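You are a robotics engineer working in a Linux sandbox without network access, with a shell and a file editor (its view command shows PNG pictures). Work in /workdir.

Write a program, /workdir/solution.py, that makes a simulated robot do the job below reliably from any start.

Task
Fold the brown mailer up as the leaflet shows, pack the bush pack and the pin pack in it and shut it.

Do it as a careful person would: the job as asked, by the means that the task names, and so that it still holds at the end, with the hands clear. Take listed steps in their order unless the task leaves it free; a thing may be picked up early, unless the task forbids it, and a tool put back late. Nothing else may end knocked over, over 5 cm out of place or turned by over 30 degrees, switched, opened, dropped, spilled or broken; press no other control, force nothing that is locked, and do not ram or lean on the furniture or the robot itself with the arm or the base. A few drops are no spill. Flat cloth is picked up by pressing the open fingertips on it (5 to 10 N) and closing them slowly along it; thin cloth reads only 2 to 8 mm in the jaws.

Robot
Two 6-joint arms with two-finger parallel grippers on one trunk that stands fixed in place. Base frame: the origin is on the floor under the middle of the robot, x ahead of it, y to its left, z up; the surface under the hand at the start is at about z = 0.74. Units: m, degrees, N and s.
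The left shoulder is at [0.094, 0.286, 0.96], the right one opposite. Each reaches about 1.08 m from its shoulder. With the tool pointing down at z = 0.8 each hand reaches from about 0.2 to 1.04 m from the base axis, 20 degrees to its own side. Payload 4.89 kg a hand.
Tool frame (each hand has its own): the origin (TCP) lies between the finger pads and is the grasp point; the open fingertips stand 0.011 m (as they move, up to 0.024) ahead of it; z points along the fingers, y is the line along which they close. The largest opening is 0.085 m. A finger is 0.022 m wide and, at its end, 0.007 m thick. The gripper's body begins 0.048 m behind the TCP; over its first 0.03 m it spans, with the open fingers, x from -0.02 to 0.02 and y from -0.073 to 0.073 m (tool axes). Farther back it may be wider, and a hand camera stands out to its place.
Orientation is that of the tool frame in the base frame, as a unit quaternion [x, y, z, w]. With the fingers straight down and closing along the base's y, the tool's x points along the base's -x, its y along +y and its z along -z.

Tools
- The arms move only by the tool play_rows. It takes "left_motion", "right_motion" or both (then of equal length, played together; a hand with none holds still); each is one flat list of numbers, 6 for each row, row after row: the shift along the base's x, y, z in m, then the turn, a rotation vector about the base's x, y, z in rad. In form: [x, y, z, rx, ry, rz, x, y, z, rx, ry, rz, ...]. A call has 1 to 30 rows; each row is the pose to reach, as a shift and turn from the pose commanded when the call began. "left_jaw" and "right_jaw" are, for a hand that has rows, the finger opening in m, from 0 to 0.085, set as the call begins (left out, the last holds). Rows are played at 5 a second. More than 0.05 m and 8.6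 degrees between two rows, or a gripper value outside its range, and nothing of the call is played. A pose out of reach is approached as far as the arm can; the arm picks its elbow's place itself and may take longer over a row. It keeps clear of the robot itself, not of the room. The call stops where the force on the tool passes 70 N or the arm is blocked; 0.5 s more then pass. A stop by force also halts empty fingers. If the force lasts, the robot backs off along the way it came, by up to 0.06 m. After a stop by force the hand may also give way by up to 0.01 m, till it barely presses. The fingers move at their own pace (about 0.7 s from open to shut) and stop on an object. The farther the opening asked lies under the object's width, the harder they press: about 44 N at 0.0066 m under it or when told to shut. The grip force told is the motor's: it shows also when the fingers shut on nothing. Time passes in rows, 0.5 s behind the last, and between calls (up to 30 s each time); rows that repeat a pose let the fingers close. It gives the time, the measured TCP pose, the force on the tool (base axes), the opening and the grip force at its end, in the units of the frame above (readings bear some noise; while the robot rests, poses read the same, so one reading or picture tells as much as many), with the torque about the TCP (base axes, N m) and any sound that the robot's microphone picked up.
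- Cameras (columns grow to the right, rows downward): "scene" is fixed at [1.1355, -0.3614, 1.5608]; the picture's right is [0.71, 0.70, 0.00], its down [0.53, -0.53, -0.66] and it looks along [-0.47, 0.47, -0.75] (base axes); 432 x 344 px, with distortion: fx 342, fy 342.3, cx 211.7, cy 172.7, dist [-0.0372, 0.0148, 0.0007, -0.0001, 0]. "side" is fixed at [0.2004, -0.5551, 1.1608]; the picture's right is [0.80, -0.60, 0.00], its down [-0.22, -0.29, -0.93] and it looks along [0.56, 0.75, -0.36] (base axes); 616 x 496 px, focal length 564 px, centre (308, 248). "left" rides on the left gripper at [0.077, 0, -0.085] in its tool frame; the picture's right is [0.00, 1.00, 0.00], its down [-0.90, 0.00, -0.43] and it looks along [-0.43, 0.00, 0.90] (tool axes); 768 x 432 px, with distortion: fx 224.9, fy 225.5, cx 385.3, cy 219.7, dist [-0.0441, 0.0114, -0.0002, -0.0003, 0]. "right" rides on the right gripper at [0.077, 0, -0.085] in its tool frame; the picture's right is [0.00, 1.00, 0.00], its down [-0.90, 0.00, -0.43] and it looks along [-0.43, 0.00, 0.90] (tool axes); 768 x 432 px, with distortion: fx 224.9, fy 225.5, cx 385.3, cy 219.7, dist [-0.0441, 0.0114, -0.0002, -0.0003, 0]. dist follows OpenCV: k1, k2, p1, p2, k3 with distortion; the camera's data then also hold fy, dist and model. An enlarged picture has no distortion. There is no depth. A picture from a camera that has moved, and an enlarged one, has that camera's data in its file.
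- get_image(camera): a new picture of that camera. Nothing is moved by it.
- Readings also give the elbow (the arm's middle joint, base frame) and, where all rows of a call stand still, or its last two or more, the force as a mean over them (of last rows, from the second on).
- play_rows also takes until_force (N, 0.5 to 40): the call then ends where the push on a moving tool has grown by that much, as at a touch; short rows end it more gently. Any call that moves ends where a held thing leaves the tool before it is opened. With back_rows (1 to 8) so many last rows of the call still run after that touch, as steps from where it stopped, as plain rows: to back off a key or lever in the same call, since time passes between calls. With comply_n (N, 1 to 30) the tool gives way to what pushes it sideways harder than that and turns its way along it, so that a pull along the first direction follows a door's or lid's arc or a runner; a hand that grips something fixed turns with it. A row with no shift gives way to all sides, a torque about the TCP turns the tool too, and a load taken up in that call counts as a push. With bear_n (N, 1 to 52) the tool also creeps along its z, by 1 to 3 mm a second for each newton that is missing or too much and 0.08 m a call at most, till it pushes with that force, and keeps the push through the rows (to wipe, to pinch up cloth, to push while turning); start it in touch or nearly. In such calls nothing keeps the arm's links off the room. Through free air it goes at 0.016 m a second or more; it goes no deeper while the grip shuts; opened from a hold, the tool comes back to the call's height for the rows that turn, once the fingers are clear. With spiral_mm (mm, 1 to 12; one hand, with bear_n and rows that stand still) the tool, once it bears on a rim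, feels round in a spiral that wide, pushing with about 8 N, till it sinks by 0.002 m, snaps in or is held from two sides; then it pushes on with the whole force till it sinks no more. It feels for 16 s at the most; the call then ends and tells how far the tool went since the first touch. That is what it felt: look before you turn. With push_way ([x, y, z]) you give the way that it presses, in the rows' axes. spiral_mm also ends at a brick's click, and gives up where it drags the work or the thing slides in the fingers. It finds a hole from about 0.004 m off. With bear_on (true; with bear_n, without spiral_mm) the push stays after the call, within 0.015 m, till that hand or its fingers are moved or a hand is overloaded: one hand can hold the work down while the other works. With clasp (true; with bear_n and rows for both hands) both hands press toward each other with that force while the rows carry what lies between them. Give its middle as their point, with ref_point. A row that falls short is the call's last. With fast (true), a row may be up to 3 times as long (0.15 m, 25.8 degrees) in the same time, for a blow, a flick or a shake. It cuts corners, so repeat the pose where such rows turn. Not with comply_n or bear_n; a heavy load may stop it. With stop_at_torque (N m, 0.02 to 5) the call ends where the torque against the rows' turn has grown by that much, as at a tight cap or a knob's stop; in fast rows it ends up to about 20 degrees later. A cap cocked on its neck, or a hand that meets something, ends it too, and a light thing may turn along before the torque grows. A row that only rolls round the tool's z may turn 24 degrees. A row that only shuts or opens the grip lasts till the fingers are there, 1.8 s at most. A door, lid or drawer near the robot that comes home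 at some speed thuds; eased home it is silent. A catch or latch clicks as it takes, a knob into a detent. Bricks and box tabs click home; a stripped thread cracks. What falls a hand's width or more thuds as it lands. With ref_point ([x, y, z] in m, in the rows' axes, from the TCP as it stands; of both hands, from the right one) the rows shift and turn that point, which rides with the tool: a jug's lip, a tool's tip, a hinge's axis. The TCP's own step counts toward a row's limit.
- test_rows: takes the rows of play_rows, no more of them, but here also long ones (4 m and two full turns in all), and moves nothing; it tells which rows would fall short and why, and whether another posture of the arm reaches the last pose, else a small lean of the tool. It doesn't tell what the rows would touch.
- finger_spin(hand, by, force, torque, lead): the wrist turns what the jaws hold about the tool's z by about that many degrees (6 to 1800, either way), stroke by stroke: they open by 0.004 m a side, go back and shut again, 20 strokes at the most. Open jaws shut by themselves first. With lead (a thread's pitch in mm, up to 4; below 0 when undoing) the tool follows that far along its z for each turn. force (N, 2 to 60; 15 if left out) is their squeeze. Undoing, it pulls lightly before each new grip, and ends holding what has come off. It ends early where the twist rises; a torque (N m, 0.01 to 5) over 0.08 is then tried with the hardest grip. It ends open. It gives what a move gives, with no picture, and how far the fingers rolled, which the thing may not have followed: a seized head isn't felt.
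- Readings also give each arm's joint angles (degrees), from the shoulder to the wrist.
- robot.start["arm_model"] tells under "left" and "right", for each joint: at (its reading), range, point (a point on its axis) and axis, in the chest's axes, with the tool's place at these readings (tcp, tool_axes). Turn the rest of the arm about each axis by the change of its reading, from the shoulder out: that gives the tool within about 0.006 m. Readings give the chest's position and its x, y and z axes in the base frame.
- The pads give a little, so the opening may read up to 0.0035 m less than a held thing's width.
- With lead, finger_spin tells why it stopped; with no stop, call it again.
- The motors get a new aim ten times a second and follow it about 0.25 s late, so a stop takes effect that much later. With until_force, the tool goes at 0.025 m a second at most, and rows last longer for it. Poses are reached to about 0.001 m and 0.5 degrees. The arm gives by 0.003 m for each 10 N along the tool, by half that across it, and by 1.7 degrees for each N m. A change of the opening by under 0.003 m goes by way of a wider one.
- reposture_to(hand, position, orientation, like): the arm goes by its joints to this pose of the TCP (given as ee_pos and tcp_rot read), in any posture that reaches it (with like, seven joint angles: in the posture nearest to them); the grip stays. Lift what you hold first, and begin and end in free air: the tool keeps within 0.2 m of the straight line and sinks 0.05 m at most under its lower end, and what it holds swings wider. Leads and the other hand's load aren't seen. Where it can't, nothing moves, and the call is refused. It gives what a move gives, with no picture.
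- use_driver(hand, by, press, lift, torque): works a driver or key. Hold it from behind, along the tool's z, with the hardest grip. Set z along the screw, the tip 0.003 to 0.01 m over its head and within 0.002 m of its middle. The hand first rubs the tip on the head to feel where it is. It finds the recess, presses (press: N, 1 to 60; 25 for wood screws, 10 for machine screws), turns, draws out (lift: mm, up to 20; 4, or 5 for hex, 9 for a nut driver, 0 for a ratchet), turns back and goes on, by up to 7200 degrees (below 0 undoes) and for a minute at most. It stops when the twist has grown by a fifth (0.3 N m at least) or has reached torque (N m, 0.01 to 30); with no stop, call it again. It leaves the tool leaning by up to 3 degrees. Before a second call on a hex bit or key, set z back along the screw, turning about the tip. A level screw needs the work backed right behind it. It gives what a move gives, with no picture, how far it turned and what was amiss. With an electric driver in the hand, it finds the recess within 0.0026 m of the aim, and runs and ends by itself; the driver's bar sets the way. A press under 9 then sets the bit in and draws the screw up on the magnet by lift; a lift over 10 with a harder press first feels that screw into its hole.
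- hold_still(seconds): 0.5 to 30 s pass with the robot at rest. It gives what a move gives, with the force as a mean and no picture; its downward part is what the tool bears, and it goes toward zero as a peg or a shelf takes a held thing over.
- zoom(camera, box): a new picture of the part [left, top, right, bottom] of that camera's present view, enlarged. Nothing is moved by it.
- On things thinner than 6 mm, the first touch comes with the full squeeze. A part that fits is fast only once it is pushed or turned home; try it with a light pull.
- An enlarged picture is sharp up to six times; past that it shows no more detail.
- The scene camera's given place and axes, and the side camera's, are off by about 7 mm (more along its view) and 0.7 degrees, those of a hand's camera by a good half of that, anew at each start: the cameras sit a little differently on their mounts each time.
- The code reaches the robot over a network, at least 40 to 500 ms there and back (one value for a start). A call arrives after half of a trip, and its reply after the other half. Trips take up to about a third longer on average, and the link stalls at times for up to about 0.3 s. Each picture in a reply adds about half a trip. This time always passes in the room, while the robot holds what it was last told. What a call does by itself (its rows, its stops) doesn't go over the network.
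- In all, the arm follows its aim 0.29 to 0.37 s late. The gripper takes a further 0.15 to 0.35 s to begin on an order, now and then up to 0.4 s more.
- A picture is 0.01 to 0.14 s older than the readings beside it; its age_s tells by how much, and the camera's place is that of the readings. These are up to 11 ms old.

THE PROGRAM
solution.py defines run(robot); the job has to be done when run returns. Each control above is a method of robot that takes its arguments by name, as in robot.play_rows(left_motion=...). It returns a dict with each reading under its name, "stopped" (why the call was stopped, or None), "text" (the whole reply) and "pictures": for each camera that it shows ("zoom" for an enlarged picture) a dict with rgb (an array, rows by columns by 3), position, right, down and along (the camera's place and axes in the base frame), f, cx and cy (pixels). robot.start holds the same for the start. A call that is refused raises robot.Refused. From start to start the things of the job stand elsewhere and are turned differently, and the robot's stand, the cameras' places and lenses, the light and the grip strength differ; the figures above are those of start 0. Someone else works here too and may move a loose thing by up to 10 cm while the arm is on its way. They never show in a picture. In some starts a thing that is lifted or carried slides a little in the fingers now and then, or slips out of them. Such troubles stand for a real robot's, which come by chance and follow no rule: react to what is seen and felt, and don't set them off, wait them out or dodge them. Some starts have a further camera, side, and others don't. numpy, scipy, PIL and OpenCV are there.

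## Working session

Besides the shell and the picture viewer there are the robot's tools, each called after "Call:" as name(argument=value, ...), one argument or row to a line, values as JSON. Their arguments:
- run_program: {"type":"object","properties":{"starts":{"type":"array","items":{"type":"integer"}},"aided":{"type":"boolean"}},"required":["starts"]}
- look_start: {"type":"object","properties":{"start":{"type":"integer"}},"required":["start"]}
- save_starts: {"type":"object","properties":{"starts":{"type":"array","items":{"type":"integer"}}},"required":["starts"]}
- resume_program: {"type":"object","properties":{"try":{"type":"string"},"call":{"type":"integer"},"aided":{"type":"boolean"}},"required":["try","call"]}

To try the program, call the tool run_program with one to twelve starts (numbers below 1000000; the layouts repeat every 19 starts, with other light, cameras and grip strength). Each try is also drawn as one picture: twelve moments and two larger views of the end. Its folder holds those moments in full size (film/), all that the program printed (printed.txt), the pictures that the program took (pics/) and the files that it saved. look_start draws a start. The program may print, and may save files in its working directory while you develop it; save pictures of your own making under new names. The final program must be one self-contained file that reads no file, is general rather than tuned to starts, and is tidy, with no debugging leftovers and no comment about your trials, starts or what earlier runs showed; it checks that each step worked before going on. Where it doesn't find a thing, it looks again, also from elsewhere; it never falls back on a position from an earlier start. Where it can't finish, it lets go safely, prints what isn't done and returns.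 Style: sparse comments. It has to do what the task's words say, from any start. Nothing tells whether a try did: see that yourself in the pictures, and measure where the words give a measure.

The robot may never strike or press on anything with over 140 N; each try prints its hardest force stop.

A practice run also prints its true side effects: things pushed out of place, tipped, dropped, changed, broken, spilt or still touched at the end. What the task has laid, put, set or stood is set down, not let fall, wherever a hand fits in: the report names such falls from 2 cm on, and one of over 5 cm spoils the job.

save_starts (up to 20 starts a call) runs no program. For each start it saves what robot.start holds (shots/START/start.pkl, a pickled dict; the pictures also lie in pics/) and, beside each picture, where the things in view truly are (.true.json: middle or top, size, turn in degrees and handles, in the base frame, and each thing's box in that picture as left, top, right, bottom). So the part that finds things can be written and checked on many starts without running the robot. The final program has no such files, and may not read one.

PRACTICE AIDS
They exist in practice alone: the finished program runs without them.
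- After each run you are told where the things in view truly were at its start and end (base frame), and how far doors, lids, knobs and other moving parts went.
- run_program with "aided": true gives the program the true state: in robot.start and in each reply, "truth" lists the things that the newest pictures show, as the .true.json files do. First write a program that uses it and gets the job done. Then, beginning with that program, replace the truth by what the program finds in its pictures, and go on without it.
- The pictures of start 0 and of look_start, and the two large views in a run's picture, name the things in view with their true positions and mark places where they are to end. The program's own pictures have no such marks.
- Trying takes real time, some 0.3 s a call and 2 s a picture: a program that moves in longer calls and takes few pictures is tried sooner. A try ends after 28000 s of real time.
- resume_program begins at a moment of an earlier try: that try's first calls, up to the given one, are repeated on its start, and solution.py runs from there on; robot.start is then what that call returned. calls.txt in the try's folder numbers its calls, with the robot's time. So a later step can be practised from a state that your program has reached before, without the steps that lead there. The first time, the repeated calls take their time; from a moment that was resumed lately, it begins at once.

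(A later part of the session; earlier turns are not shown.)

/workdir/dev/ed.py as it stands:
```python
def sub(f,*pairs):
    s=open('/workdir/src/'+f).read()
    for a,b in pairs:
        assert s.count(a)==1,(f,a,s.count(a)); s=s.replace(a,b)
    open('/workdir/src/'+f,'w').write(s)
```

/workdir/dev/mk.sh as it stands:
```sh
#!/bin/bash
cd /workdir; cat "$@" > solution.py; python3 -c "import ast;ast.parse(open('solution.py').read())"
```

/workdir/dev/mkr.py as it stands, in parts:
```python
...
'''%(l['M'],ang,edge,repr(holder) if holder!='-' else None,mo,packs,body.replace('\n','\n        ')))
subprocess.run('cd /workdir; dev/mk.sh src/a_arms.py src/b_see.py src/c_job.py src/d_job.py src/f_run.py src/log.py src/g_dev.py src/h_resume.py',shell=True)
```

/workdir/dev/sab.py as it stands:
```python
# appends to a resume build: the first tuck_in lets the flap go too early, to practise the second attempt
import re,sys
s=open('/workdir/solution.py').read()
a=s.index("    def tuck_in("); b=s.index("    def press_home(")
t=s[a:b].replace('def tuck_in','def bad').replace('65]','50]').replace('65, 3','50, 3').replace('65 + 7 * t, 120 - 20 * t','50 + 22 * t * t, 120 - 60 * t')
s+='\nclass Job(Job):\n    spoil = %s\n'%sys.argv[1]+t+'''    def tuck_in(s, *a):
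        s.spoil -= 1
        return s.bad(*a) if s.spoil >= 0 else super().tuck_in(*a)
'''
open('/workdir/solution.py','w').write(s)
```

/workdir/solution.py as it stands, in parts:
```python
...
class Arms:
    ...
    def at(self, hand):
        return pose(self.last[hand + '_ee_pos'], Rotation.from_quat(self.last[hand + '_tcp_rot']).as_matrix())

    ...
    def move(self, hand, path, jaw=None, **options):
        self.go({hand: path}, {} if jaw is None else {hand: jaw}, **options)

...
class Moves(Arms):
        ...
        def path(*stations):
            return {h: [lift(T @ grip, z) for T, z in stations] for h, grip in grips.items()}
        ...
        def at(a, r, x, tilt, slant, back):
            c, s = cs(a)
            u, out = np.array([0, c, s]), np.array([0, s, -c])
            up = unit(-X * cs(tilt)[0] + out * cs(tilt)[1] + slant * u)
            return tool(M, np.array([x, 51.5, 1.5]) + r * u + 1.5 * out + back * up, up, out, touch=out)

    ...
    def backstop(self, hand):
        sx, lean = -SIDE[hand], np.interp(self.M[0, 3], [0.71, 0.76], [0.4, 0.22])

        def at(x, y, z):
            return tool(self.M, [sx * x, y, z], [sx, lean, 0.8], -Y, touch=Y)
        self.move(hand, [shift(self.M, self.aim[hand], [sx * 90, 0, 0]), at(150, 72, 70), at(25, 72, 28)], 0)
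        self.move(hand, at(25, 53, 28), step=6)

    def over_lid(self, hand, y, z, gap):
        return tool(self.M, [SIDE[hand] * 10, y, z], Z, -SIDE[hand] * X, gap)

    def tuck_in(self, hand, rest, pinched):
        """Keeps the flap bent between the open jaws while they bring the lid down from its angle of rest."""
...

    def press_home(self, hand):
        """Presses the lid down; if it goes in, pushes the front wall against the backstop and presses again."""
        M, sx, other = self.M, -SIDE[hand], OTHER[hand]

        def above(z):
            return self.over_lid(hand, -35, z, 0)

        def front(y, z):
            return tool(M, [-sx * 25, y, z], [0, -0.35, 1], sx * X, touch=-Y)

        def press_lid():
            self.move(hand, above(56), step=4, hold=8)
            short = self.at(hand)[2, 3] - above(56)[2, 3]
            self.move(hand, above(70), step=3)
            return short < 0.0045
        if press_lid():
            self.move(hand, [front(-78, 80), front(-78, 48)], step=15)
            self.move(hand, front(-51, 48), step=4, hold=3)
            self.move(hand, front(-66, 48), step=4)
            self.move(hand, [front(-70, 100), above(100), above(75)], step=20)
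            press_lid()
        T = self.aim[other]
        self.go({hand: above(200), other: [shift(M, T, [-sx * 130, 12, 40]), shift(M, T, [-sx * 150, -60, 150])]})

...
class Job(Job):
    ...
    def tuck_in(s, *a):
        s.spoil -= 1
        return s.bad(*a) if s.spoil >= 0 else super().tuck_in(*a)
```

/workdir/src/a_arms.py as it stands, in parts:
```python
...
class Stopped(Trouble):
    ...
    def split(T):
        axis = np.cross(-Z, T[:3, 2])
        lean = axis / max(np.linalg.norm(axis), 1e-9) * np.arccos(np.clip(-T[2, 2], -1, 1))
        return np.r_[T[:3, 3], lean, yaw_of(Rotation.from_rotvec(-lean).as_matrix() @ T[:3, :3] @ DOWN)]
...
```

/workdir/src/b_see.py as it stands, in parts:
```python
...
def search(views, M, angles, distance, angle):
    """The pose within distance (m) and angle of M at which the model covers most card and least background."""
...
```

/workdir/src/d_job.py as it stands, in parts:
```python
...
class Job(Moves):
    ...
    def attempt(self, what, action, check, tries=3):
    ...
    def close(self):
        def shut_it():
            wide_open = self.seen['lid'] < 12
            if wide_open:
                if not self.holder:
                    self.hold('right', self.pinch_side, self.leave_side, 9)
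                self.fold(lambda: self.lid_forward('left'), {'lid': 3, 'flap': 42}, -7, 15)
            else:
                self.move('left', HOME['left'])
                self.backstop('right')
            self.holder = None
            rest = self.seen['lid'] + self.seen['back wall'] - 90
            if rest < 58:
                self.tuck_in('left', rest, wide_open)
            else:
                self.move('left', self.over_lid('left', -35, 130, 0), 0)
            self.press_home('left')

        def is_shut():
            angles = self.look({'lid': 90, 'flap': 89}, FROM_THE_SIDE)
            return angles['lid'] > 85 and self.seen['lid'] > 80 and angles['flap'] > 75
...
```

View /workdir/runs/046_start284/film.png

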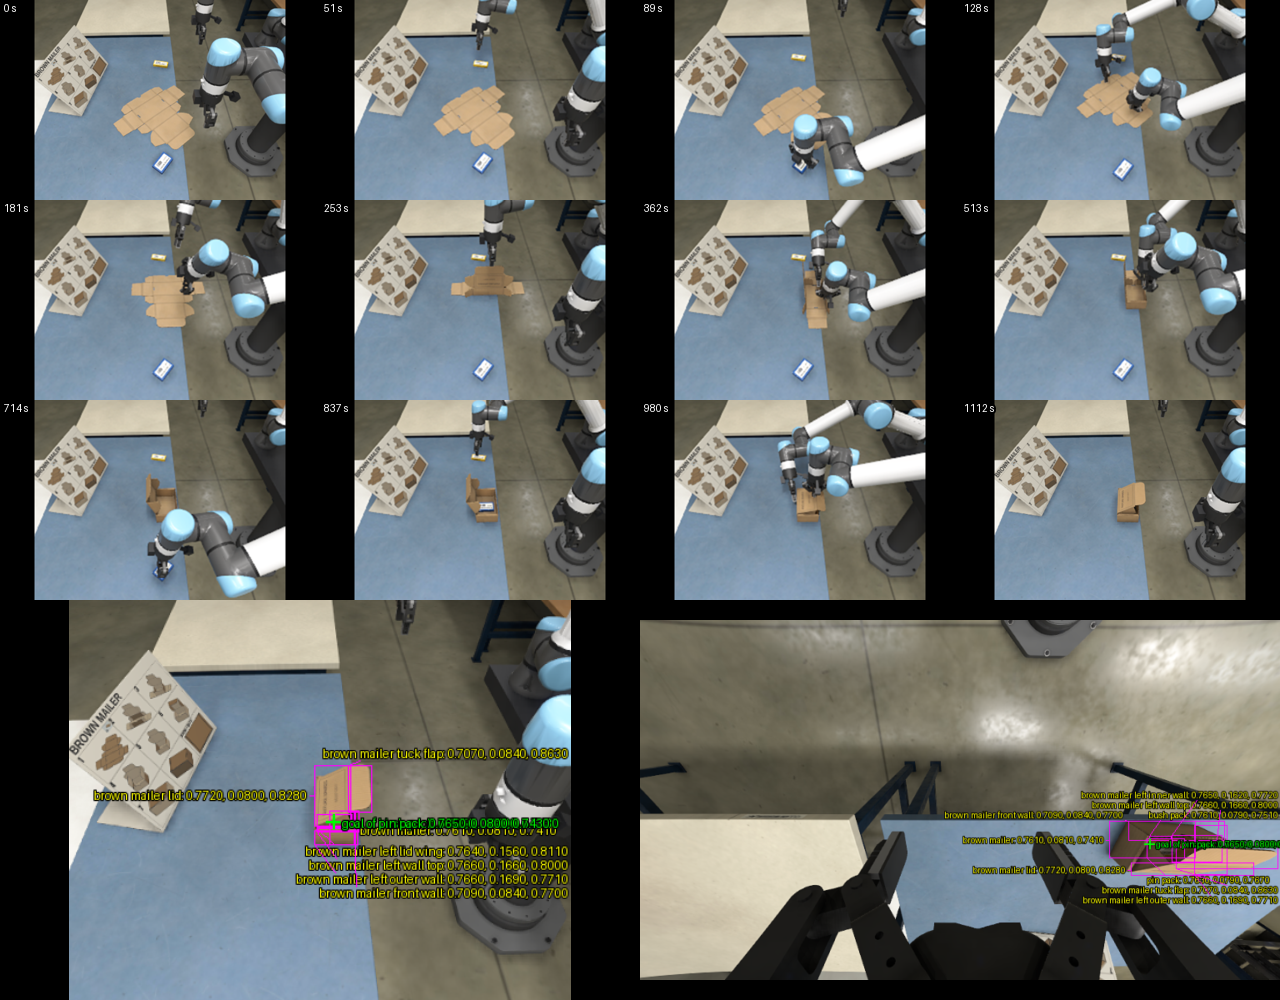

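```bash
cd /workdir; python3 dev/lg.py 046_start285 366 416 | grep -v 'pack 0'; echo; python3 dev/lg.py 046_start287 357 407| grep -v 'pack 0'; cat dev/tuck.py
```

```text
366 bad bw=91 fw=90 liw=87 llw=93 l=3 rbe=90 rfe=90 riw=90 rlw=95 row=90 rwt=91 tf=40  
367 bad lwt=92 l=7 tf=107 bro[.659,.078,.741] -89 l p12,31,167 F2,-2,3 g50.3 
368 bad tf=118 bro[.659,.078,.742] -89 l p12,27,163 F-0,-2,4 g34.9 
369 leave_side  bro[.659,.078,.741] -89 
371 backstop lbe=90  
372 backstop tf=120 bro[.658,.078,.741] -90 pin[.658,.077,.767] 90 bus[.658,.076,.751] -180 
373 bad l=48 bro[.657,.078,.741] -90 pin[.657,.077,.767] 90 bus[.657,.076,.751] -180 l p12,-32,117 F-0,-2,3 g34.9 
374 bad l=68 tf=78 bro[.654,.079,.741] -89 pin[.655,.077,.767] 91 bus[.654,.077,.751] -179 l p11,-37,108 F-1,-1,3 g34.5 
375 bad tf=71 bro[.651,.079,.741] -90 pin[.651,.078,.767] 90 bus[.651,.077,.751] -180 l p10,-46,102 F1,-1,3 g60.3 
376 bad l=84 tf=56  l p11,-46,82 F-2,1,9 g61.8 
377 bad l=67 bro[.65,.079,.741] -90 
378 bad l=75 rwt=89 tf=71 bro[.657,.079,.741] -90 pin[.657,.077,.767] 91 bus[.656,.077,.751] -180 l p13,-36,108 F0,-0,2 g0.0 e3,-1,-1 
379 press_lid l=87 tf=37 bus[.657,.077,.751] -180 l p12,-37,87 F-3,-7,20 g0.0 e2,-2,7 
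380 press_lid l=83 tf=56  
381 press_home l=51 pin[.657,.077,.767] 90 bus[.656,.077,.751] -180 
382 photograph lfe=90 low=90  
384 # look 0.656,0.078,-89.9 err 1.5,-1.1,0.1 q 0.97 bw=91/92 fw=89/89 l=50/50 f=59/59
384 # RETRY shut the lid
387 backstop  bro[.655,.079,.741] -90 pin[.655,.077,.767] 90 bus[.655,.077,.751] 180 
388 tuck_in   l p14,-66,161 F0,-0,1 g50.3 e4,-1,-2 
389 tuck_in l=54 tf=109 bro[.655,.079,.741] -91 pin[.656,.078,.767] 90 
390 tuck_in tf=118  l p11,-44,112 F-0,-3,2 g34.4 
391 tuck_in l=64 tf=113 pin[.656,.077,.767] 90 l p11,-39,99 F1,-3,1 g36.9 
392 tuck_in l=71 tf=104 pin[.655,.077,.767] 90 l p11,-30,104 F-2,-1,2 g33.8 
393 tuck_in  bus[.655,.077,.751] 179 
394 tuck_in l=89 tf=90  l p12,-46,80 F-0,-1,2 g60.7 
397 press_lid l=92 tf=88  l p12,-36,81 F-1,1,3 g0.0 
400 press_home  bro[.657,.079,.741] -91 pin[.658,.077,.767] 90 bus[.658,.077,.751] 180 l p27,-68,67 F1,-8,1 g0.0 
401 press_home  bro[.655,.079,.741] -91 pin[.656,.077,.767] 90 bus[.655,.077,.751] 179 
402 press_home  pin[.655,.077,.767] 90 
403 press_lid   l p12,-36,81 F-0,1,2 g0.0 
408 # look 0.654,0.077,-91.0 err 1.8,-1.0,0.0 q 0.93 bw=91/91 fw=89/89 l=86/86 f=89/89
412 back_off   l p-322,-108,287 F0,0,-0 g85.2 e-1,1,-3 

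357 bad bw=91 fw=90 llw=93 lwt=91 l=6 rbe=90 rfe=90 riw=87 rlw=93 row=90 rwt=93 tf=105 bro[.71,.08,.741] -90 l p10,31,169 F1,-2,3 g50.6 
358 bad l=4 tf=117  l p10,28,165 F1,-1,4 g33.7 
361 backstop lbe=90  
363 bad l=46 pin[.711,.078,.767] -90 bus[.711,.08,.751] 0 l p10,-33,122 F2,-2,3 g34.3 e0,-1,4 
364 bad l=68 tf=70 bro[.709,.08,.741] -90 pin[.71,.078,.767] -90 bus[.71,.08,.751] 0 
365 bad  bro[.707,.08,.741] -90 pin[.708,.079,.767] -91 bus[.708,.081,.751] -1 l p10,-45,103 F-0,0,2 g60.9 
366 bad l=84 tf=62  l p10,-44,84 F-2,-1,5 g61.1 e0,1,5 
367 bad l=66 bro[.706,.08,.741] -90 pin[.708,.078,.767] -91 bus[.707,.08,.751] -1 
368 bad l=74 tf=70 bro[.71,.079,.741] -90 pin[.711,.078,.767] -90 bus[.711,.08,.751] 0 LEFT 
370 press_lid l=87 tf=40  l p10,-35,87 F-2,-4,17 g0.0 e0,0,7 
371 press_lid l=83 tf=56  
372 press_home l=51  
373 photograph lfe=90 liw=88 low=90  
375 # look 0.709,0.080,-90.2 err -0.6,-0.7,-0.2 q 0.99 bw=90/92 fw=90/89 l=51/51 f=56/56
375 # RETRY shut the lid
380 tuck_in l=53 tf=107 bro[.711,.079,.741] -90 pin[.712,.078,.767] -90 bus[.712,.08,.751] 0 
381 tuck_in tf=117 bro[.71,.079,.741] -90 l p10,-43,111 F-1,-3,1 g34.2 
382 tuck_in l=62 bro[.71,.08,.741] -90 bus[.711,.08,.751] 0 l p10,-37,100 F0,-3,2 g35.3 
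383 tuck_in l=70 tf=105 bro[.709,.079,.741] -90 pin[.711,.078,.767] -90 bus[.711,.08,.751] -1 
384 tuck_in l=74 tf=103 bro[.704,.08,.741] -91 pin[.706,.078,.767] -91 bus[.706,.08,.751] -1 
385 tuck_in l=88 tf=92  l p10,-44,80 F-1,-1,3 g60.7 
388 press_lid l=92 tf=88  l p10,-35,81 F-0,-2,3 g0.0 
391 press_home  bro[.711,.08,.741] -89 pin[.713,.079,.767] -89 bus[.713,.081,.751] 1 l p26,-67,68 F-1,-7,1 g0.0 
392 press_home  bro[.71,.08,.741] -90 pin[.711,.079,.767] -90 bus[.711,.081,.751] 0 
393 press_home  bro[.709,.08,.741] -90 
399 # look 0.709,0.080,-89.9 err -0.1,-0.2,0.1 q 0.94 bw=90/91 fw=90/89 l=86/86 f=90/90
import sys,re,glob,numpy as np
for d in sum([sorted(glob.glob('/workdir/runs/%s_start*'%k)) for k in sys.argv[1:]],[]):
    try: L=open(d+'/log.txt').read().split('\n')
    except: continue
    idx=[i for i,l in enumerate(L) if '/backstop:' in l or ' backstop:' in l]
    if not idx: continue
    out=[]
    for l in L[idx[-1]:idx[-1]+5]:
        a=dict(re.findall(r'(\w+)=(-?\d+)',l.split('|')[0]))
        if 'l' not in a or 'tf' not in a: out.append('?'); continue
        A=float(a['l'])+float(a.get('bw',90))-90; f=float(a['tf']); r=np.radians
        y=51.5-99.4*np.sin(r(A))-51.5*np.sin(r(A+f)); z=59.6+99.4*np.cos(r(A))+51.5*np.cos(r(A+f))
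        g=re.search(r' g(\S+)',l).group(1)
        out.append('%s/%s(%.0f,%.0f)%s'%(a['l'],a['tf'],y,z,'L' if 'left the tool' in l else ''))
    print(d[14:].replace('_start',' '),*out[:5])
```

```bash
cd /workdir; ls runs | sed 's/_start.*//' | uniq -c | tail -16 | tr '\n' ' '; echo; for d in runs/03[4-9]_start*; do [ -f $d/log.txt ] && python3 - $d <<'EOF'
import sys,re
d=sys.argv[1]; L=open(d+'/log.txt').read().split('\n')
idx=[i for i,l in enumerate(L) if 'backstop:' in l]
if idx:
    o=[]
    for l in L[idx[-1]+4:idx[-1]+9]:
        m=re.search(r'\|l p(\S+) F(\S+)',l); a=dict(re.findall(r'(\w+)=(-?\d+)',l.split('|')[0]))
        if m: o.append('%s/%s z%s F%s'%(a.get('l'),a.get('tf'),m.group(1).split(',')[2],m.group(2).split(',')[2]))
    print(d[5:],' | '.join(o))
EOF
done | tail -45
```

```text
      6 031       3 032       8 033       1 034       1 035       1 036      11 037       1 038       5 039      10 040       9 041      10 042       1 043       1 044       1 045       3 046 
037_start247 89/90 z77.8 F2.3 | 81/95 z101.9 F0.4 | 81/95 z107.6 F-0.1 | 91/88 z81.2 F1.2 | 91/88 z94.7 F-0.6
037_start248 87/92 z80.3 F2.4 | 87/92 z103.3 F0.1 | 87/92 z109.6 F-1.1 | 91/88 z81.0 F4.2 | 91/88 z94.5 F0.0
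037_start249 68/99 z100.9 F1.5 | 88/90 z78.7 F2.9 | 78/96 z103.5 F0.3 | 78/96 z108.7 F0.4 | 91/88 z80.9 F3.9
037_start252 69/102 z101.6 F2.6 | 89/90 z78.7 F1.9 | 89/90 z102.9 F0.1 | 89/90 z108.7 F-0.2 | 91/88 z81.2 F1.3
037_start253 89/91 z78.8 F3.1 | 89/91 z102.3 F0.8 | 89/91 z107.6 F-0.3 | 91/88 z80.9 F5.4 | 91/88 z92.7 F0.5
037_start255 87/92 z80.1 F3.2 | 68/99 z103.8 F-0.2 | 66/117 z112.3 F7.1 | 96/83 z80.8 F1.6 | 96/83 z80.5 F2.9
037_start256 88/91 z79.1 F2.3 | 79/96 z104.1 F0.6 | 79/96 z109.7 F0.1 | 91/88 z81.1 F3.1 | 91/88 z93.4 F-0.4
037_start258 88/92 z79.9 F1.9 | 88/92 z103.9 F-0.5 | 88/92 z108.9 F0.0 | 91/88 z81.1 F3.3 | 91/88 z93.7 F0.1
037_start261 87/92 z80.2 F3.1 | 87/92 z104.5 F0.1 | 87/92 z108.3 F0.0 | 91/88 z81.4 F4.1 | 91/88 z94.0 F-1.0
037_start264 88/91 z79.6 F3.0 | 88/91 z103.7 F0.3 | 88/91 z108.7 F0.6 | 91/88 z81.1 F2.5 | 91/88 z93.4 F-0.9
037_start265 3/68 z285.3 F-0.3 | 3/68 z285.5 F0.8 | 3/68 z291.0 F-0.3
039_start270 86/92 z81.2 F2.2 | 86/92 z104.6 F-0.3 | 86/92 z109.3 F0.6 | 91/88 z81.6 F1.1 | 91/88 z94.5 F0.6
039_start272 72/103 z101.2 F-0.3 | 88/92 z79.7 F1.9 | 88/92 z103.5 F-0.4 | 88/92 z108.1 F-0.4 | 91/88 z81.3 F3.5
039_start274 70/102 z100.3 F1.3 | 90/90 z78.0 F2.1 | 90/90 z102.0 F-0.5 | 90/90 z107.8 F-0.5 | 91/88 z80.8 F4.1
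039_start275 68/101 z102.1 F1.2 | 87/92 z80.1 F2.6 | 87/92 z104.1 F-0.3 | 87/92 z109.0 F-0.5 | 91/88 z81.0 F3.4
039_start284 69/104 z101.2 F2.1 | 87/92 z80.5 F3.6 | 87/92 z104.3 F-0.2 | 87/92 z109.2 F-0.3 | 91/88 z81.1 F2.0
```

```bash
cd /workdir; cat dev/mkr.py; python3 - <<'EOF'
import sys; sys.path.insert(0,'dev')
from ed import sub
sub('c_job.py',
('''    def press_home(self, hand):
        """Presses the lid down; if it goes in, pushes the front wall against the backstop and presses again."""
''','''    def press_home(self, hand, force):
        """If the lid goes down under that force, presses it home and squares the front wall against the backstop."""
'''),
('''            self.move(hand, above(56), step=4, hold=8)
            short = self.at(hand)[2, 3] - above(56)[2, 3]
            self.move(hand, above(70), step=3)
            return short < 0.0045
        if press_lid():
''','''            self.move(hand, above(56), step=4, hold=8)
            self.move(hand, above(70), step=3)
        self.move(hand, above(60), step=1.5, until_force=force)
        if self.at(hand)[2, 3] < above(64)[2, 3]:
            press_lid()
'''))
sub('d_job.py',
('''                self.tuck_in('left', rest, wide_open)
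            else:
                self.move('left', self.over_lid('left', -35, 130, 0), 0)
            self.press_home('left')
''','''                self.tuck_in('left', rest, wide_open)
                # A flap that has missed the opening must keep its bend for the next attempt.
                self.press_home('left', 5)
            else:
                self.move('left', [self.over_lid('left', -35, z, 0) for z in (140, 100)], 0)
                self.press_home('left', 20)
'''))
EOF
sh dev/mkd.sh; python3 dev/sab.py 1; python3 -c "import ast;ast.parse(open('/workdir/solution.py').read())"
```

```text
# usage: mkr.py RUN CALL holder 'code' [angles-json]  -> solution.py that goes on from that call
import sys,json,subprocess,re
sys.path.insert(0,'/workdir/dev')
import numpy as np
run,call,holder,body=sys.argv[1],int(sys.argv[2]),sys.argv[3],sys.argv[4]
L=[json.loads(l) for l in open('/workdir/runs/%s/looks.jsonl'%run)]
nxt=[l for l in L if l['call']>call]; l=nxt[0] if nxt else L[-1]
txt=open('/workdir/runs/%s/log.txt'%run).read()
m=re.search(r'survey edge (\S+) q \[.*?\] (\[\[.*\]\])',txt); edge=float(m.group(1)); mo=json.loads(m.group(2))
packs={}
for q in L:
    if q['call']<=call:
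        for k in ('pin pack','bush pack'):
            if k in q['known']: packs[k]=(*q['known'][k]['centre'][:2],q['known'][k]['yaw'])
ang={**l['angles'],**(json.loads(sys.argv[5]) if len(sys.argv)>5 else {})}
open('/workdir/src/h_resume.py','w').write('''

def run(robot):
    global TAP
    TAP = Tap(robot); j = Job(TAP); self = j
    j.M = np.array(%r); j.angles = j.seen = %r; j.edge = %r; j.holder = %s
    j.mounts = dict(zip(HANDS, np.array(%r) / 1000)); j.packs = {k: on_table(*v) for k, v in %r.items()}
    try:
        %s
    except Trouble as e: print('TROUBLE', e)
'''%(l['M'],ang,edge,repr(holder) if holder!='-' else None,mo,packs,body.replace('\n','\n        ')))
subprocess.run('cd /workdir; dev/mk.sh src/a_arms.py src/b_see.py src/c_job.py src/d_job.py src/f_run.py src/log.py src/g_dev.py src/h_resume.py',shell=True)
```

Call:
run_program(
  starts=[284,288,292,299],
  aided=true,
)

```text
start 284: the program ran to its end; ended at 949 s after 363 calls; force stops 0; side effects: none; picture: runs/047_start284/film.png
truly, at the start (base frame, m): brown mailer middle [0.848, 0.08, 0.741], turned 39.0 degrees; bush pack middle [0.8, 0.383, 0.748], turned 51.0 degrees; brown mailer inside top [0.845, 0.083, 0.743], turned 39.0 degrees; pin pack middle [0.785, -0.271, 0.748], turned -13.0 degrees; brown mailer tuck flap middle [0.701, 0.263, 0.741], turned to -0.0 degrees (shut 90.0, open 0.0); brown mailer lid middle [0.748, 0.204, 0.741], turned to -0.0 degrees (shut 90.0, open 0.0); brown mailer left lid wing middle [0.671, 0.143, 0.741], turned to 0.0 degrees (shut 90.0, open 0.0); brown mailer right lid wing middle [0.825, 0.266, 0.741], turned to 0.0 degrees (shut 90.0, open 0.0); brown mailer left inner wall middle [0.706, -0.033, 0.741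], turned to -0.0 degrees (shut 90.0, open 0.0); brown mailer back wall middle [0.797, 0.143, 0.741], turned to -0.0 degrees (shut 90.0, open 0.0); brown mailer left wall top middle [0.731, -0.014, 0.741], turned to -0.0 degrees (shut 90.0, open 0.0); brown mailer left back ear middle [0.714, 0.075, 0.741], turned to 0.0 degrees (shut 90.0, open 0.0); brown mailer right back ear middle [0.882, 0.209, 0.741], turned to 0.0 degrees (shut 90.0, open 0.0); brown mailer left outer wall middle [0.756, 0.007, 0.741], turned to -0.0 degrees (shut 90.0, open 0.0); brown mailer left front ear middle [0.813, -0.049, 0.741], turned to -0.0 degrees (shut 90.0, open 0.0); brown mailer right outer wall middle [0.94, 0.153, 0.741], turned to -0.0 degrees (shut 90.0, open 0.0)
truly, at the end (base frame, m): brown mailer middle [0.766, 0.081, 0.741], turned -90.0 degrees; bush pack middle [0.769, 0.081, 0.751], turned 1.0 degrees; brown mailer inside top [0.77, 0.081, 0.743], turned -90.0 degrees; pin pack middle [0.766, 0.079, 0.767], turned -90.0 degrees; brown mailer left wall top middle [0.766, 0.167, 0.8], turned to 88.6 degrees (shut 90.0, open 0.0); brown mailer left front ear middle [0.737, 0.166, 0.769], turned to 89.4 degrees (shut 90.0, open 0.0); brown mailer left outer wall middle [0.766, 0.17, 0.771], turned to 89.5 degrees (shut 90.0, open 0.0); brown mailer left inner wall middle [0.766, 0.163, 0.771], turned to 90.7 degrees (shut 90.0, open 0.0); brown mailer left lid wing middle [0.768, 0.157, 0.776], turned to 93.1 degrees (shut 90.0, open 0.0); brown mailer left back ear middle [0.795, 0.167, 0.769], turned to 89.4 degrees (shut 90.0, open 0.0); brown mailer front wall middle [0.715, 0.081, 0.77], turned to 91.1 degrees (shut 90.0, open 0.0); brown mailer tuck flap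 middle [0.718, 0.081, 0.769], turned to 86.2 degrees (shut 90.0, open 0.0); brown mailer lid middle [0.768, 0.081, 0.797], turned to 93.2 degrees (shut 90.0, open 0.0)
truly, parts that move: brown mailer tuck flap turns from 90 (shut) to 0 (open) degrees: -0 at the start, -4.2 to 117.9 on the way, 86.2 at the end; brown mailer lid turns from 90 (shut) to 0 (open) degrees: -0 at the start, -39.9 to 93.2 on the way, 93.2 at the end; brown mailer left lid wing turns from 90 (shut) to 0 (open) degrees: 0 at the start, 0 to 160.3 on the way, 93.1 at the end; brown mailer right lid wing turns from 90 (shut) to 0 (open) degrees: 0 at the start, 0 to 160.5 on the way, 92.9 at the end; brown mailer left inner wall turns from 90 (shut) to 0 (open) degrees: -0 at the start, -0 to 109.1 on the way, 90.7 at the end; brown mailer back wall turns from 90 (shut) to 0 (open) degrees: -0 at the start, -0 to 154.1 on the way, 89.5 at the end; brown mailer left wall top turns from 90 (shut) to 0 (open) degrees: -0 at the start, -0 to 99.2 on the way, 88.6 at the end; brown mailer left back ear turns from 90 (shut) to 0 (open) degrees: 0 at the start, -50.8 to 152.4 on the way, 89.4 at the end
retry 330 shut the lid

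start 288: the program ran to its end; ended at 811 s after 341 calls; force stops 0; side effects: none; picture: runs/047_start288/film.png
truly, at the start (base frame, m): brown mailer middle [0.713, 0.04, 0.741], turned -105.0 degrees; bush pack middle [0.731, 0.39, 0.748], turned -113.0 degrees; brown mailer inside top [0.716, 0.039, 0.743], turned -105.0 degrees; pin pack middle [0.693, -0.322, 0.748], turned -40.0 degrees; brown mailer right inner wall middle [0.667, -0.135, 0.741], turned to -0.0 degrees (shut 90.0, open 0.0); brown mailer right wall top middle [0.675, -0.105, 0.741], turned to -0.0 degrees (shut 90.0, open 0.0); brown mailer left front ear middle [0.663, 0.164, 0.741], turned to -0.0 degrees (shut 90.0, open 0.0); brown mailer right front ear middle [0.609, -0.044, 0.741], turned to -0.0 degrees (shut 90.0, open 0.0); brown mailer right outer wall middle [0.683, -0.074, 0.741], turned to -0.0 degrees (shut 90.0, open 0.0); brown mailer front wall middle [0.635, 0.06, 0.741], turned to 0.0 degrees (shut 90.0, open 0.0); brown mailer right back ear middle [0.762, -0.084, 0.741], turned to 0.0 degrees (shut 90.0, open 0.0); brown mailer left outer wall middle [0.742, 0.154, 0.741], turned to -0.0 degrees (shut 90.0, open 0.0); brown mailer left wall top middle [0.751, 0.185, 0.741], turned to -0.0 degrees (shut 90.0, open 0.0); brown mailer left inner wall middle [0.759, 0.215, 0.741], turned to -0.0 degrees (shut 90.0, open 0.0); brown mailer right lid wing middle [0.842, -0.096, 0.741], turned to 0.0 degrees (shut 90.0, open 0.0); brown mailer left back ear middle [0.816, 0.124, 0.741], turned to 0.0 degrees (shut 90.0, open 0.0)
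truly, at the end (base frame, m): brown mailer middle [0.703, 0.079, 0.741], turned -88.0 degrees; bush pack middle [0.711, 0.079, 0.751], turned -177.0 degrees; brown mailer inside top [0.707, 0.079, 0.743], turned -88.0 degrees; pin pack middle [0.706, 0.077, 0.767], turned -87.0 degrees; brown mailer left wall top middle [0.7, 0.164, 0.799], turned to 92.1 degrees (shut 90.0, open 0.0); brown mailer left front ear middle [0.672, 0.163, 0.769], turned to 89.4 degrees (shut 90.0, open 0.0); brown mailer left outer wall middle [0.7, 0.168, 0.771], turned to 89.5 degrees (shut 90.0, open 0.0); brown mailer left inner wall middle [0.701, 0.161, 0.771], turned to 87.2 degrees (shut 90.0, open 0.0); brown mailer left lid wing middle [0.703, 0.155, 0.776], turned to 94.3 degrees (shut 90.0, open 0.0); brown mailer left back ear middle [0.729, 0.165, 0.769], turned to 89.4 degrees (shut 90.0, open 0.0); brown mailer lid middle [0.705, 0.079, 0.797], turned to 92.6 degrees (shut 90.0, open 0.0); brown mailer front wall middle [0.652, 0.078, 0.77], turned to 90.5 degrees (shut 90.0, open 0.0); brown mailer tuck flap middle [0.655, 0.078, 0.769], turned to 86.8 degrees (shut 90.0, open 0.0)
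truly, parts that move: brown mailer right inner wall turns from 90 (shut) to 0 (open) degrees: -0 at the start, -0 to 108.6 on the way, 88.8 at the end; brown mailer right wall top turns from 90 (shut) to 0 (open) degrees: -0 at the start, -0.1 to 99.2 on the way, 90.5 at the end; brown mailer left front ear turns from 90 (shut) to 0 (open) degrees: -0 at the start, -36.2 to 156.4 on the way, 89.4 at the end; brown mailer right front ear turns from 90 (shut) to 0 (open) degrees: -0 at the start, -36.2 to 154.8 on the way, 89.4 at the end; brown mailer right outer wall turns from 90 (shut) to 0 (open) degrees: -0 at the start, -0 to 90.4 on the way, 89.5 at the end; brown mailer front wall turns from 90 (shut) to 0 (open) degrees: 0 at the start, 0 to 150.7 on the way, 90.5 at the end; brown mailer right back ear turns from 90 (shut) to 0 (open) degrees: 0 at the start, -58.1 to 152.7 on the way, 89.4 at the end; brown mailer left outer wall turns from 90 (shut) to 0 (open) degrees: -0 at the start, -1.9 to 90.4 on the way, 89.5 at the end
retry 308 shut the lid

start 292: the program ran to its end; ended at 893 s after 355 calls; force stops 0; side effects: none; picture: runs/047_start292/film.png
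truly, at the start (base frame, m): brown mailer middle [0.767, 0.016, 0.741], turned -83.0 degrees; bush pack middle [0.794, 0.414, 0.748], turned -69.0 degrees; brown mailer inside top [0.771, 0.017, 0.743], turned -83.0 degrees; pin pack middle [0.796, -0.234, 0.748], turned 164.0 degrees; brown mailer left inner wall middle [0.743, 0.196, 0.741], turned to -0.0 degrees (shut 90.0, open 0.0); brown mailer left wall top middle [0.747, 0.165, 0.741], turned to -0.0 degrees (shut 90.0, open 0.0); brown mailer left front ear middle [0.674, 0.113, 0.741], turned to -0.0 degrees (shut 90.0, open 0.0); brown mailer right front ear middle [0.702, -0.1, 0.741], turned to -0.0 degrees (shut 90.0, open 0.0); brown mailer left outer wall middle [0.751, 0.133, 0.741], turned to -0.0 degrees (shut 90.0, open 0.0); brown mailer right inner wall middle [0.79, -0.163, 0.741], turned to -0.0 degrees (shut 90.0, open 0.0); brown mailer right wall top middle [0.786, -0.132, 0.741], turned to -0.0 degrees (shut 90.0, open 0.0); brown mailer right outer wall middle [0.782, -0.1, 0.741], turned to -0.0 degrees (shut 90.0, open 0.0); brown mailer left back ear middle [0.831, 0.133, 0.741], turned to 0.0 degrees (shut 90.0, open 0.0); brown mailer front wall middle [0.687, 0.006, 0.741], turned to 0.0 degrees (shut 90.0, open 0.0); brown mailer right back ear middle [0.859, -0.08, 0.741], turned to 0.0 degrees (shut 90.0, open 0.0); brown mailer left lid wing middle [0.912, 0.135, 0.741], turned to 0.0 degrees (shut 90.0, open 0.0)
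truly, at the end (base frame, m): brown mailer middle [0.755, 0.078, 0.741], turned -91.0 degrees; bush pack middle [0.757, 0.076, 0.751], turned -1.0 degrees; brown mailer inside top [0.759, 0.078, 0.743], turned -91.0 degrees; pin pack middle [0.757, 0.073, 0.767], turned 89.0 degrees; brown mailer left wall top middle [0.757, 0.163, 0.8], turned to 86.4 degrees (shut 90.0, open 0.0); brown mailer left front ear middle [0.728, 0.164, 0.769], turned to 89.4 degrees (shut 90.0, open 0.0); brown mailer left outer wall middle [0.757, 0.166, 0.771], turned to 89.5 degrees (shut 90.0, open 0.0); brown mailer left inner wall middle [0.757, 0.159, 0.772], turned to 92.9 degrees (shut 90.0, open 0.0); brown mailer left lid wing middle [0.759, 0.153, 0.776], turned to 93.6 degrees (shut 90.0, open 0.0); brown mailer left back ear middle [0.786, 0.162, 0.769], turned to 89.4 degrees (shut 90.0, open 0.0); brown mailer front wall middle [0.703, 0.079, 0.77], turned to 90.2 degrees (shut 90.0, open 0.0); brown mailer tuck flap middle [0.706, 0.079, 0.769], turned to 87.1 degrees (shut 90.0, open 0.0); brown mailer lid middle [0.756, 0.078, 0.797], turned to 92.4 degrees (shut 90.0, open 0.0)
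truly, parts that move: brown mailer left inner wall turns from 90 (shut) to 0 (open) degrees: -0 at the start, -0 to 109.4 on the way, 92.9 at the end; brown mailer left wall top turns from 90 (shut) to 0 (open) degrees: -0 at the start, -0 to 99.3 on the way, 86.4 at the end; brown mailer left front ear turns from 90 (shut) to 0 (open) degrees: -0 at the start, -35.9 to 156.7 on the way, 89.4 at the end; brown mailer right front ear turns from 90 (shut) to 0 (open) degrees: -0 at the start, -35.9 to 155 on the way, 89.4 at the end; brown mailer left outer wall turns from 90 (shut) to 0 (open) degrees: -0 at the start, -1.6 to 90.4 on the way, 89.5 at the end; brown mailer right inner wall turns from 90 (shut) to 0 (open) degrees: -0 at the start, -0 to 109.8 on the way, 90.5 at the end; brown mailer right wall top turns from 90 (shut) to 0 (open) degrees: -0 at the start, -0.1 to 99.4 on the way, 88.8 at the end; brown mailer right outer wall turns from 90 (shut) to 0 (open) degrees: -0 at the start, -0 to 90.4 on the way, 89.5 at the end
retry 322 shut the lid

start 299: the program ran to its end; ended at 846 s after 345 calls; force stops 0; side effects: none; picture: runs/047_start299/film.png
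truly, at the start (base frame, m): brown mailer middle [0.777, -0.06, 0.741], turned -85.0 degrees; bush pack middle [0.932, 0.207, 0.748], turned -159.0 degrees; brown mailer inside top [0.781, -0.059, 0.743], turned -85.0 degrees; pin pack middle [0.873, -0.523, 0.748], turned -107.0 degrees; brown mailer right inner wall middle [0.792, -0.24, 0.741], turned to -0.0 degrees (shut 90.0, open 0.0); brown mailer right wall top middle [0.79, -0.209, 0.741], turned to -0.0 degrees (shut 90.0, open 0.0); brown mailer right front ear middle [0.707, -0.173, 0.741], turned to -0.0 degrees (shut 90.0, open 0.0); brown mailer right outer wall middle [0.787, -0.177, 0.741], turned to -0.0 degrees (shut 90.0, open 0.0); brown mailer right back ear middle [0.865, -0.16, 0.741], turned to 0.0 degrees (shut 90.0, open 0.0); brown mailer front wall middle [0.697, -0.066, 0.741], turned to 0.0 degrees (shut 90.0, open 0.0); brown mailer right lid wing middle [0.944, -0.144, 0.741], turned to 0.0 degrees (shut 90.0, open 0.0); brown mailer back wall middle [0.858, -0.053, 0.741], turned to -0.0 degrees (shut 90.0, open 0.0)
truly, at the end (base frame, m): brown mailer middle [0.76, 0.081, 0.741], turned -90.0 degrees; bush pack middle [0.762, 0.08, 0.751], turned 179.0 degrees; brown mailer inside top [0.764, 0.081, 0.743], turned -90.0 degrees; pin pack middle [0.761, 0.08, 0.767], turned -90.0 degrees; brown mailer left wall top middle [0.76, 0.166, 0.799], turned to 91.9 degrees (shut 90.0, open 0.0); brown mailer left front ear middle [0.731, 0.166, 0.769], turned to 89.4 degrees (shut 90.0, open 0.0); brown mailer left outer wall middle [0.76, 0.169, 0.771], turned to 89.5 degrees (shut 90.0, open 0.0); brown mailer left inner wall middle [0.76, 0.162, 0.771], turned to 87.4 degrees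 (shut 90.0, open 0.0); brown mailer left lid wing middle [0.762, 0.157, 0.776], turned to 92.6 degrees (shut 90.0, open 0.0); brown mailer left back ear middle [0.789, 0.166, 0.769], turned to 89.4 degrees (shut 90.0, open 0.0); brown mailer front wall middle [0.709, 0.08, 0.77], turned to 90.3 degrees (shut 90.0, open 0.0); brown mailer tuck flap middle [0.712, 0.08, 0.769], turned to 87.0 degrees (shut 90.0, open 0.0); brown mailer lid middle [0.761, 0.081, 0.797], turned to 92.4 degrees (shut 90.0, open 0.0)
truly, parts that move: brown mailer right inner wall turns from 90 (shut) to 0 (open) degrees: -0 at the start, -0 to 108.9 on the way, 87.8 at the end; brown mailer right wall top turns from 90 (shut) to 0 (open) degrees: -0 at the start, -0.1 to 99 on the way, 91.5 at the end; brown mailer right front ear turns from 90 (shut) to 0 (open) degrees: -0 at the start, -29.8 to 157.3 on the way, 89.4 at the end; brown mailer right outer wall turns from 90 (shut) to 0 (open) degrees: -0 at the start, -0 to 90.4 on the way, 89.5 at the end; brown mailer right back ear turns from 90 (shut) to 0 (open) degrees: 0 at the start, -39.2 to 152.7 on the way, 89.4 at the end; brown mailer front wall turns from 90 (shut) to 0 (open) degrees: 0 at the start, 0 to 149.1 on the way, 90.3 at the end; brown mailer right lid wing turns from 90 (shut) to 0 (open) degrees: 0 at the start, 0 to 159.4 on the way, 92.2 at the end; brown mailer back wall turns from 90 (shut) to 0 (open) degrees: -0 at the start, -0 to 151 on the way, 90.2 at the end
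retry 312 shut the lid
```

```bash
cd /workdir; for s in 284 288 292 299; do python3 dev/lg.py 047_start$s 295 400 | grep -E 'press_|tuck_in l|RETRY|look.* l=[3-9]' | sed 's/bro\[[^ ]* [^ ]*//; s/pin\[[^ ]* [^ ]*//; s/bus\[[^ ]* [^ ]*//' | grep -E 'l=|F' | cut -c1-110; echo; done; sh dev/mkf.sh; awk 'length>120' solution.py; wc -l solution.py; python3 -m pyflakes solution.py 2>&1 | head; grep -n '#' solution.py
```

```text
311 # look 0.769,0.081,-89.4 err 0.4,-0.4,0.6 q 0.93 bw=90/91 fw=84/86 l=3/3 f=42/42
326 press_home bw=90 l=85 tf=54  l p10,-36,93 F0,0,1 g0.1 e0,-1,9 touch
327 press_home l=50 tf=56  
330 # look 0.767,0.080,-89.9 err -0.0,-0.9,0.1 q 0.96 bw=90/90 fw=84/89 l=49/49 f=56/56
337 tuck_in l=65 tf=116  l p10,-37,99 F1,-4,1 g34.4 
338 tuck_in l=72 tf=101  
340 tuck_in l=91 tf=88  
344 press_lid l=93 tf=86  l p10,-35,81 F-1,-0,3 g0.0 
347 press_home     l p25,-67,68 F1,-7,1 g0.0 
350 press_lid   l p10,-35,81 F-0,-1,3 g0.0 
355 # look 0.765,0.081,-89.7 err -0.3,-0.8,0.3 q 0.93 bw=90/90 fw=84/90 l=88/88 f=88/88

304 press_home bw=90 l=85 tf=56  l p10,-35,93 F-0,-0,2 g0.0 e0,-0,9 touch
305 press_home l=49  
308 # look 0.705,0.077,-90.1 err 1.0,-0.6,-0.1 q 0.97 bw=91/90 fw=88/90 l=48/48 f=58/58
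315 tuck_in l=65   
316 tuck_in l=71 tf=103   l p10,-29,106 F-0,-1,3 g33.8 
317 tuck_in l=75 tf=101    
318 tuck_in l=89 tf=90  l p11,-45,80 F-1,-0,2 g60.7 
321 press_home   l p11,-35,85 F-0,0,3 g0.0 
322 press_lid l=93 tf=87  l p11,-35,81 F-1,-0,4 g0.0 
325 press_home     l p26,-68,68 F-0,-7,1 g0.0 
328 press_lid   l p10,-36,81 F-1,1,3 g0.0 
333 # look 0.703,0.078,-88.3 err 1.1,-0.1,-0.3 q 0.93 bw=91/90 fw=88/90 l=87/87 f=88/88

304 # look 0.758,0.078,-89.7 err 0.1,0.4,0.3 q 0.91 bw=91/91 fw=88/87 l=3/3 f=41/41
318 press_home l=85 tf=54  l p8,-36,93 F1,0,0 g0.2 e-2,-1,9 touch
319 press_home l=49 tf=57  
322 # look 0.756,0.077,-90.2 err 1.3,0.1,-0.2 q 0.94 bw=91/90 fw=88/90 l=48/48 f=58/58
329 tuck_in l=62  l p9,-38,100 F0,-4,2 g35.7 
330 tuck_in l=70 tf=102  
332 tuck_in l=89 tf=90  l p9,-46,80 F0,-0,2 g60.7 
336 press_lid l=92 tf=88  
339 press_home     l p23,-68,69 F2,-8,2 g0.0 e-2,-3,0 
347 # look 0.755,0.077,-91.5 err 1.2,-0.3,-0.5 q 0.92 bw=91/90 fw=88/90 l=87/87 f=89/89

308 press_home l=84 tf=56  l p11,-35,93 F0,-0,1 g0.0 e1,-0,9 touch
309 press_home l=49  
312 # look 0.759,0.080,-90.1 err -0.1,0.1,-0.1 q 0.98 bw=88/91 fw=89/89 l=48/48 f=56/56
317 tuck_in l=51 tf=104    
319 tuck_in l=64 tf=110  l p10,-39,101 F1,-2,3 g35.8 
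320 tuck_in l=71 tf=103    
322 tuck_in l=89 tf=91  l p10,-46,80 F-0,-0,2 g60.4 
326 press_lid l=92 tf=87  l p10,-36,81 F0,0,3 g0.1 
329 press_home     l p25,-67,69 F-1,-3,-0 g0.1 
332 press_lid   l p10,-36,81 F-0,-0,4 g0.1 
337 # look 0.760,0.080,-89.9 err 0.9,0.0,0.1 q 0.97 bw=88/90 fw=89/89 l=87/87 f=89/89

1242 solution.py
python3.13: No module named pyflakes
29:# ---------------------------------------------------------------- geometry
128:# ---------------------------------------------------------------- arms
200:# ---------------------------------------------------------------- the mailer
272:# ---------------------------------------------------------------- seeing
474:# ---------------------------------------------------------------- hand movements
815:# ---------------------------------------------------------------- the job
833:    # looking
919:    # trying
961:    # the packs
1034:    # placing and holding the mailer
1102:    # folding
1124:            # A front wall that sags over the table's edge leans in and catches the ridge.
1216:                # A flap that has missed the opening must keep its bend for the next attempt.
```

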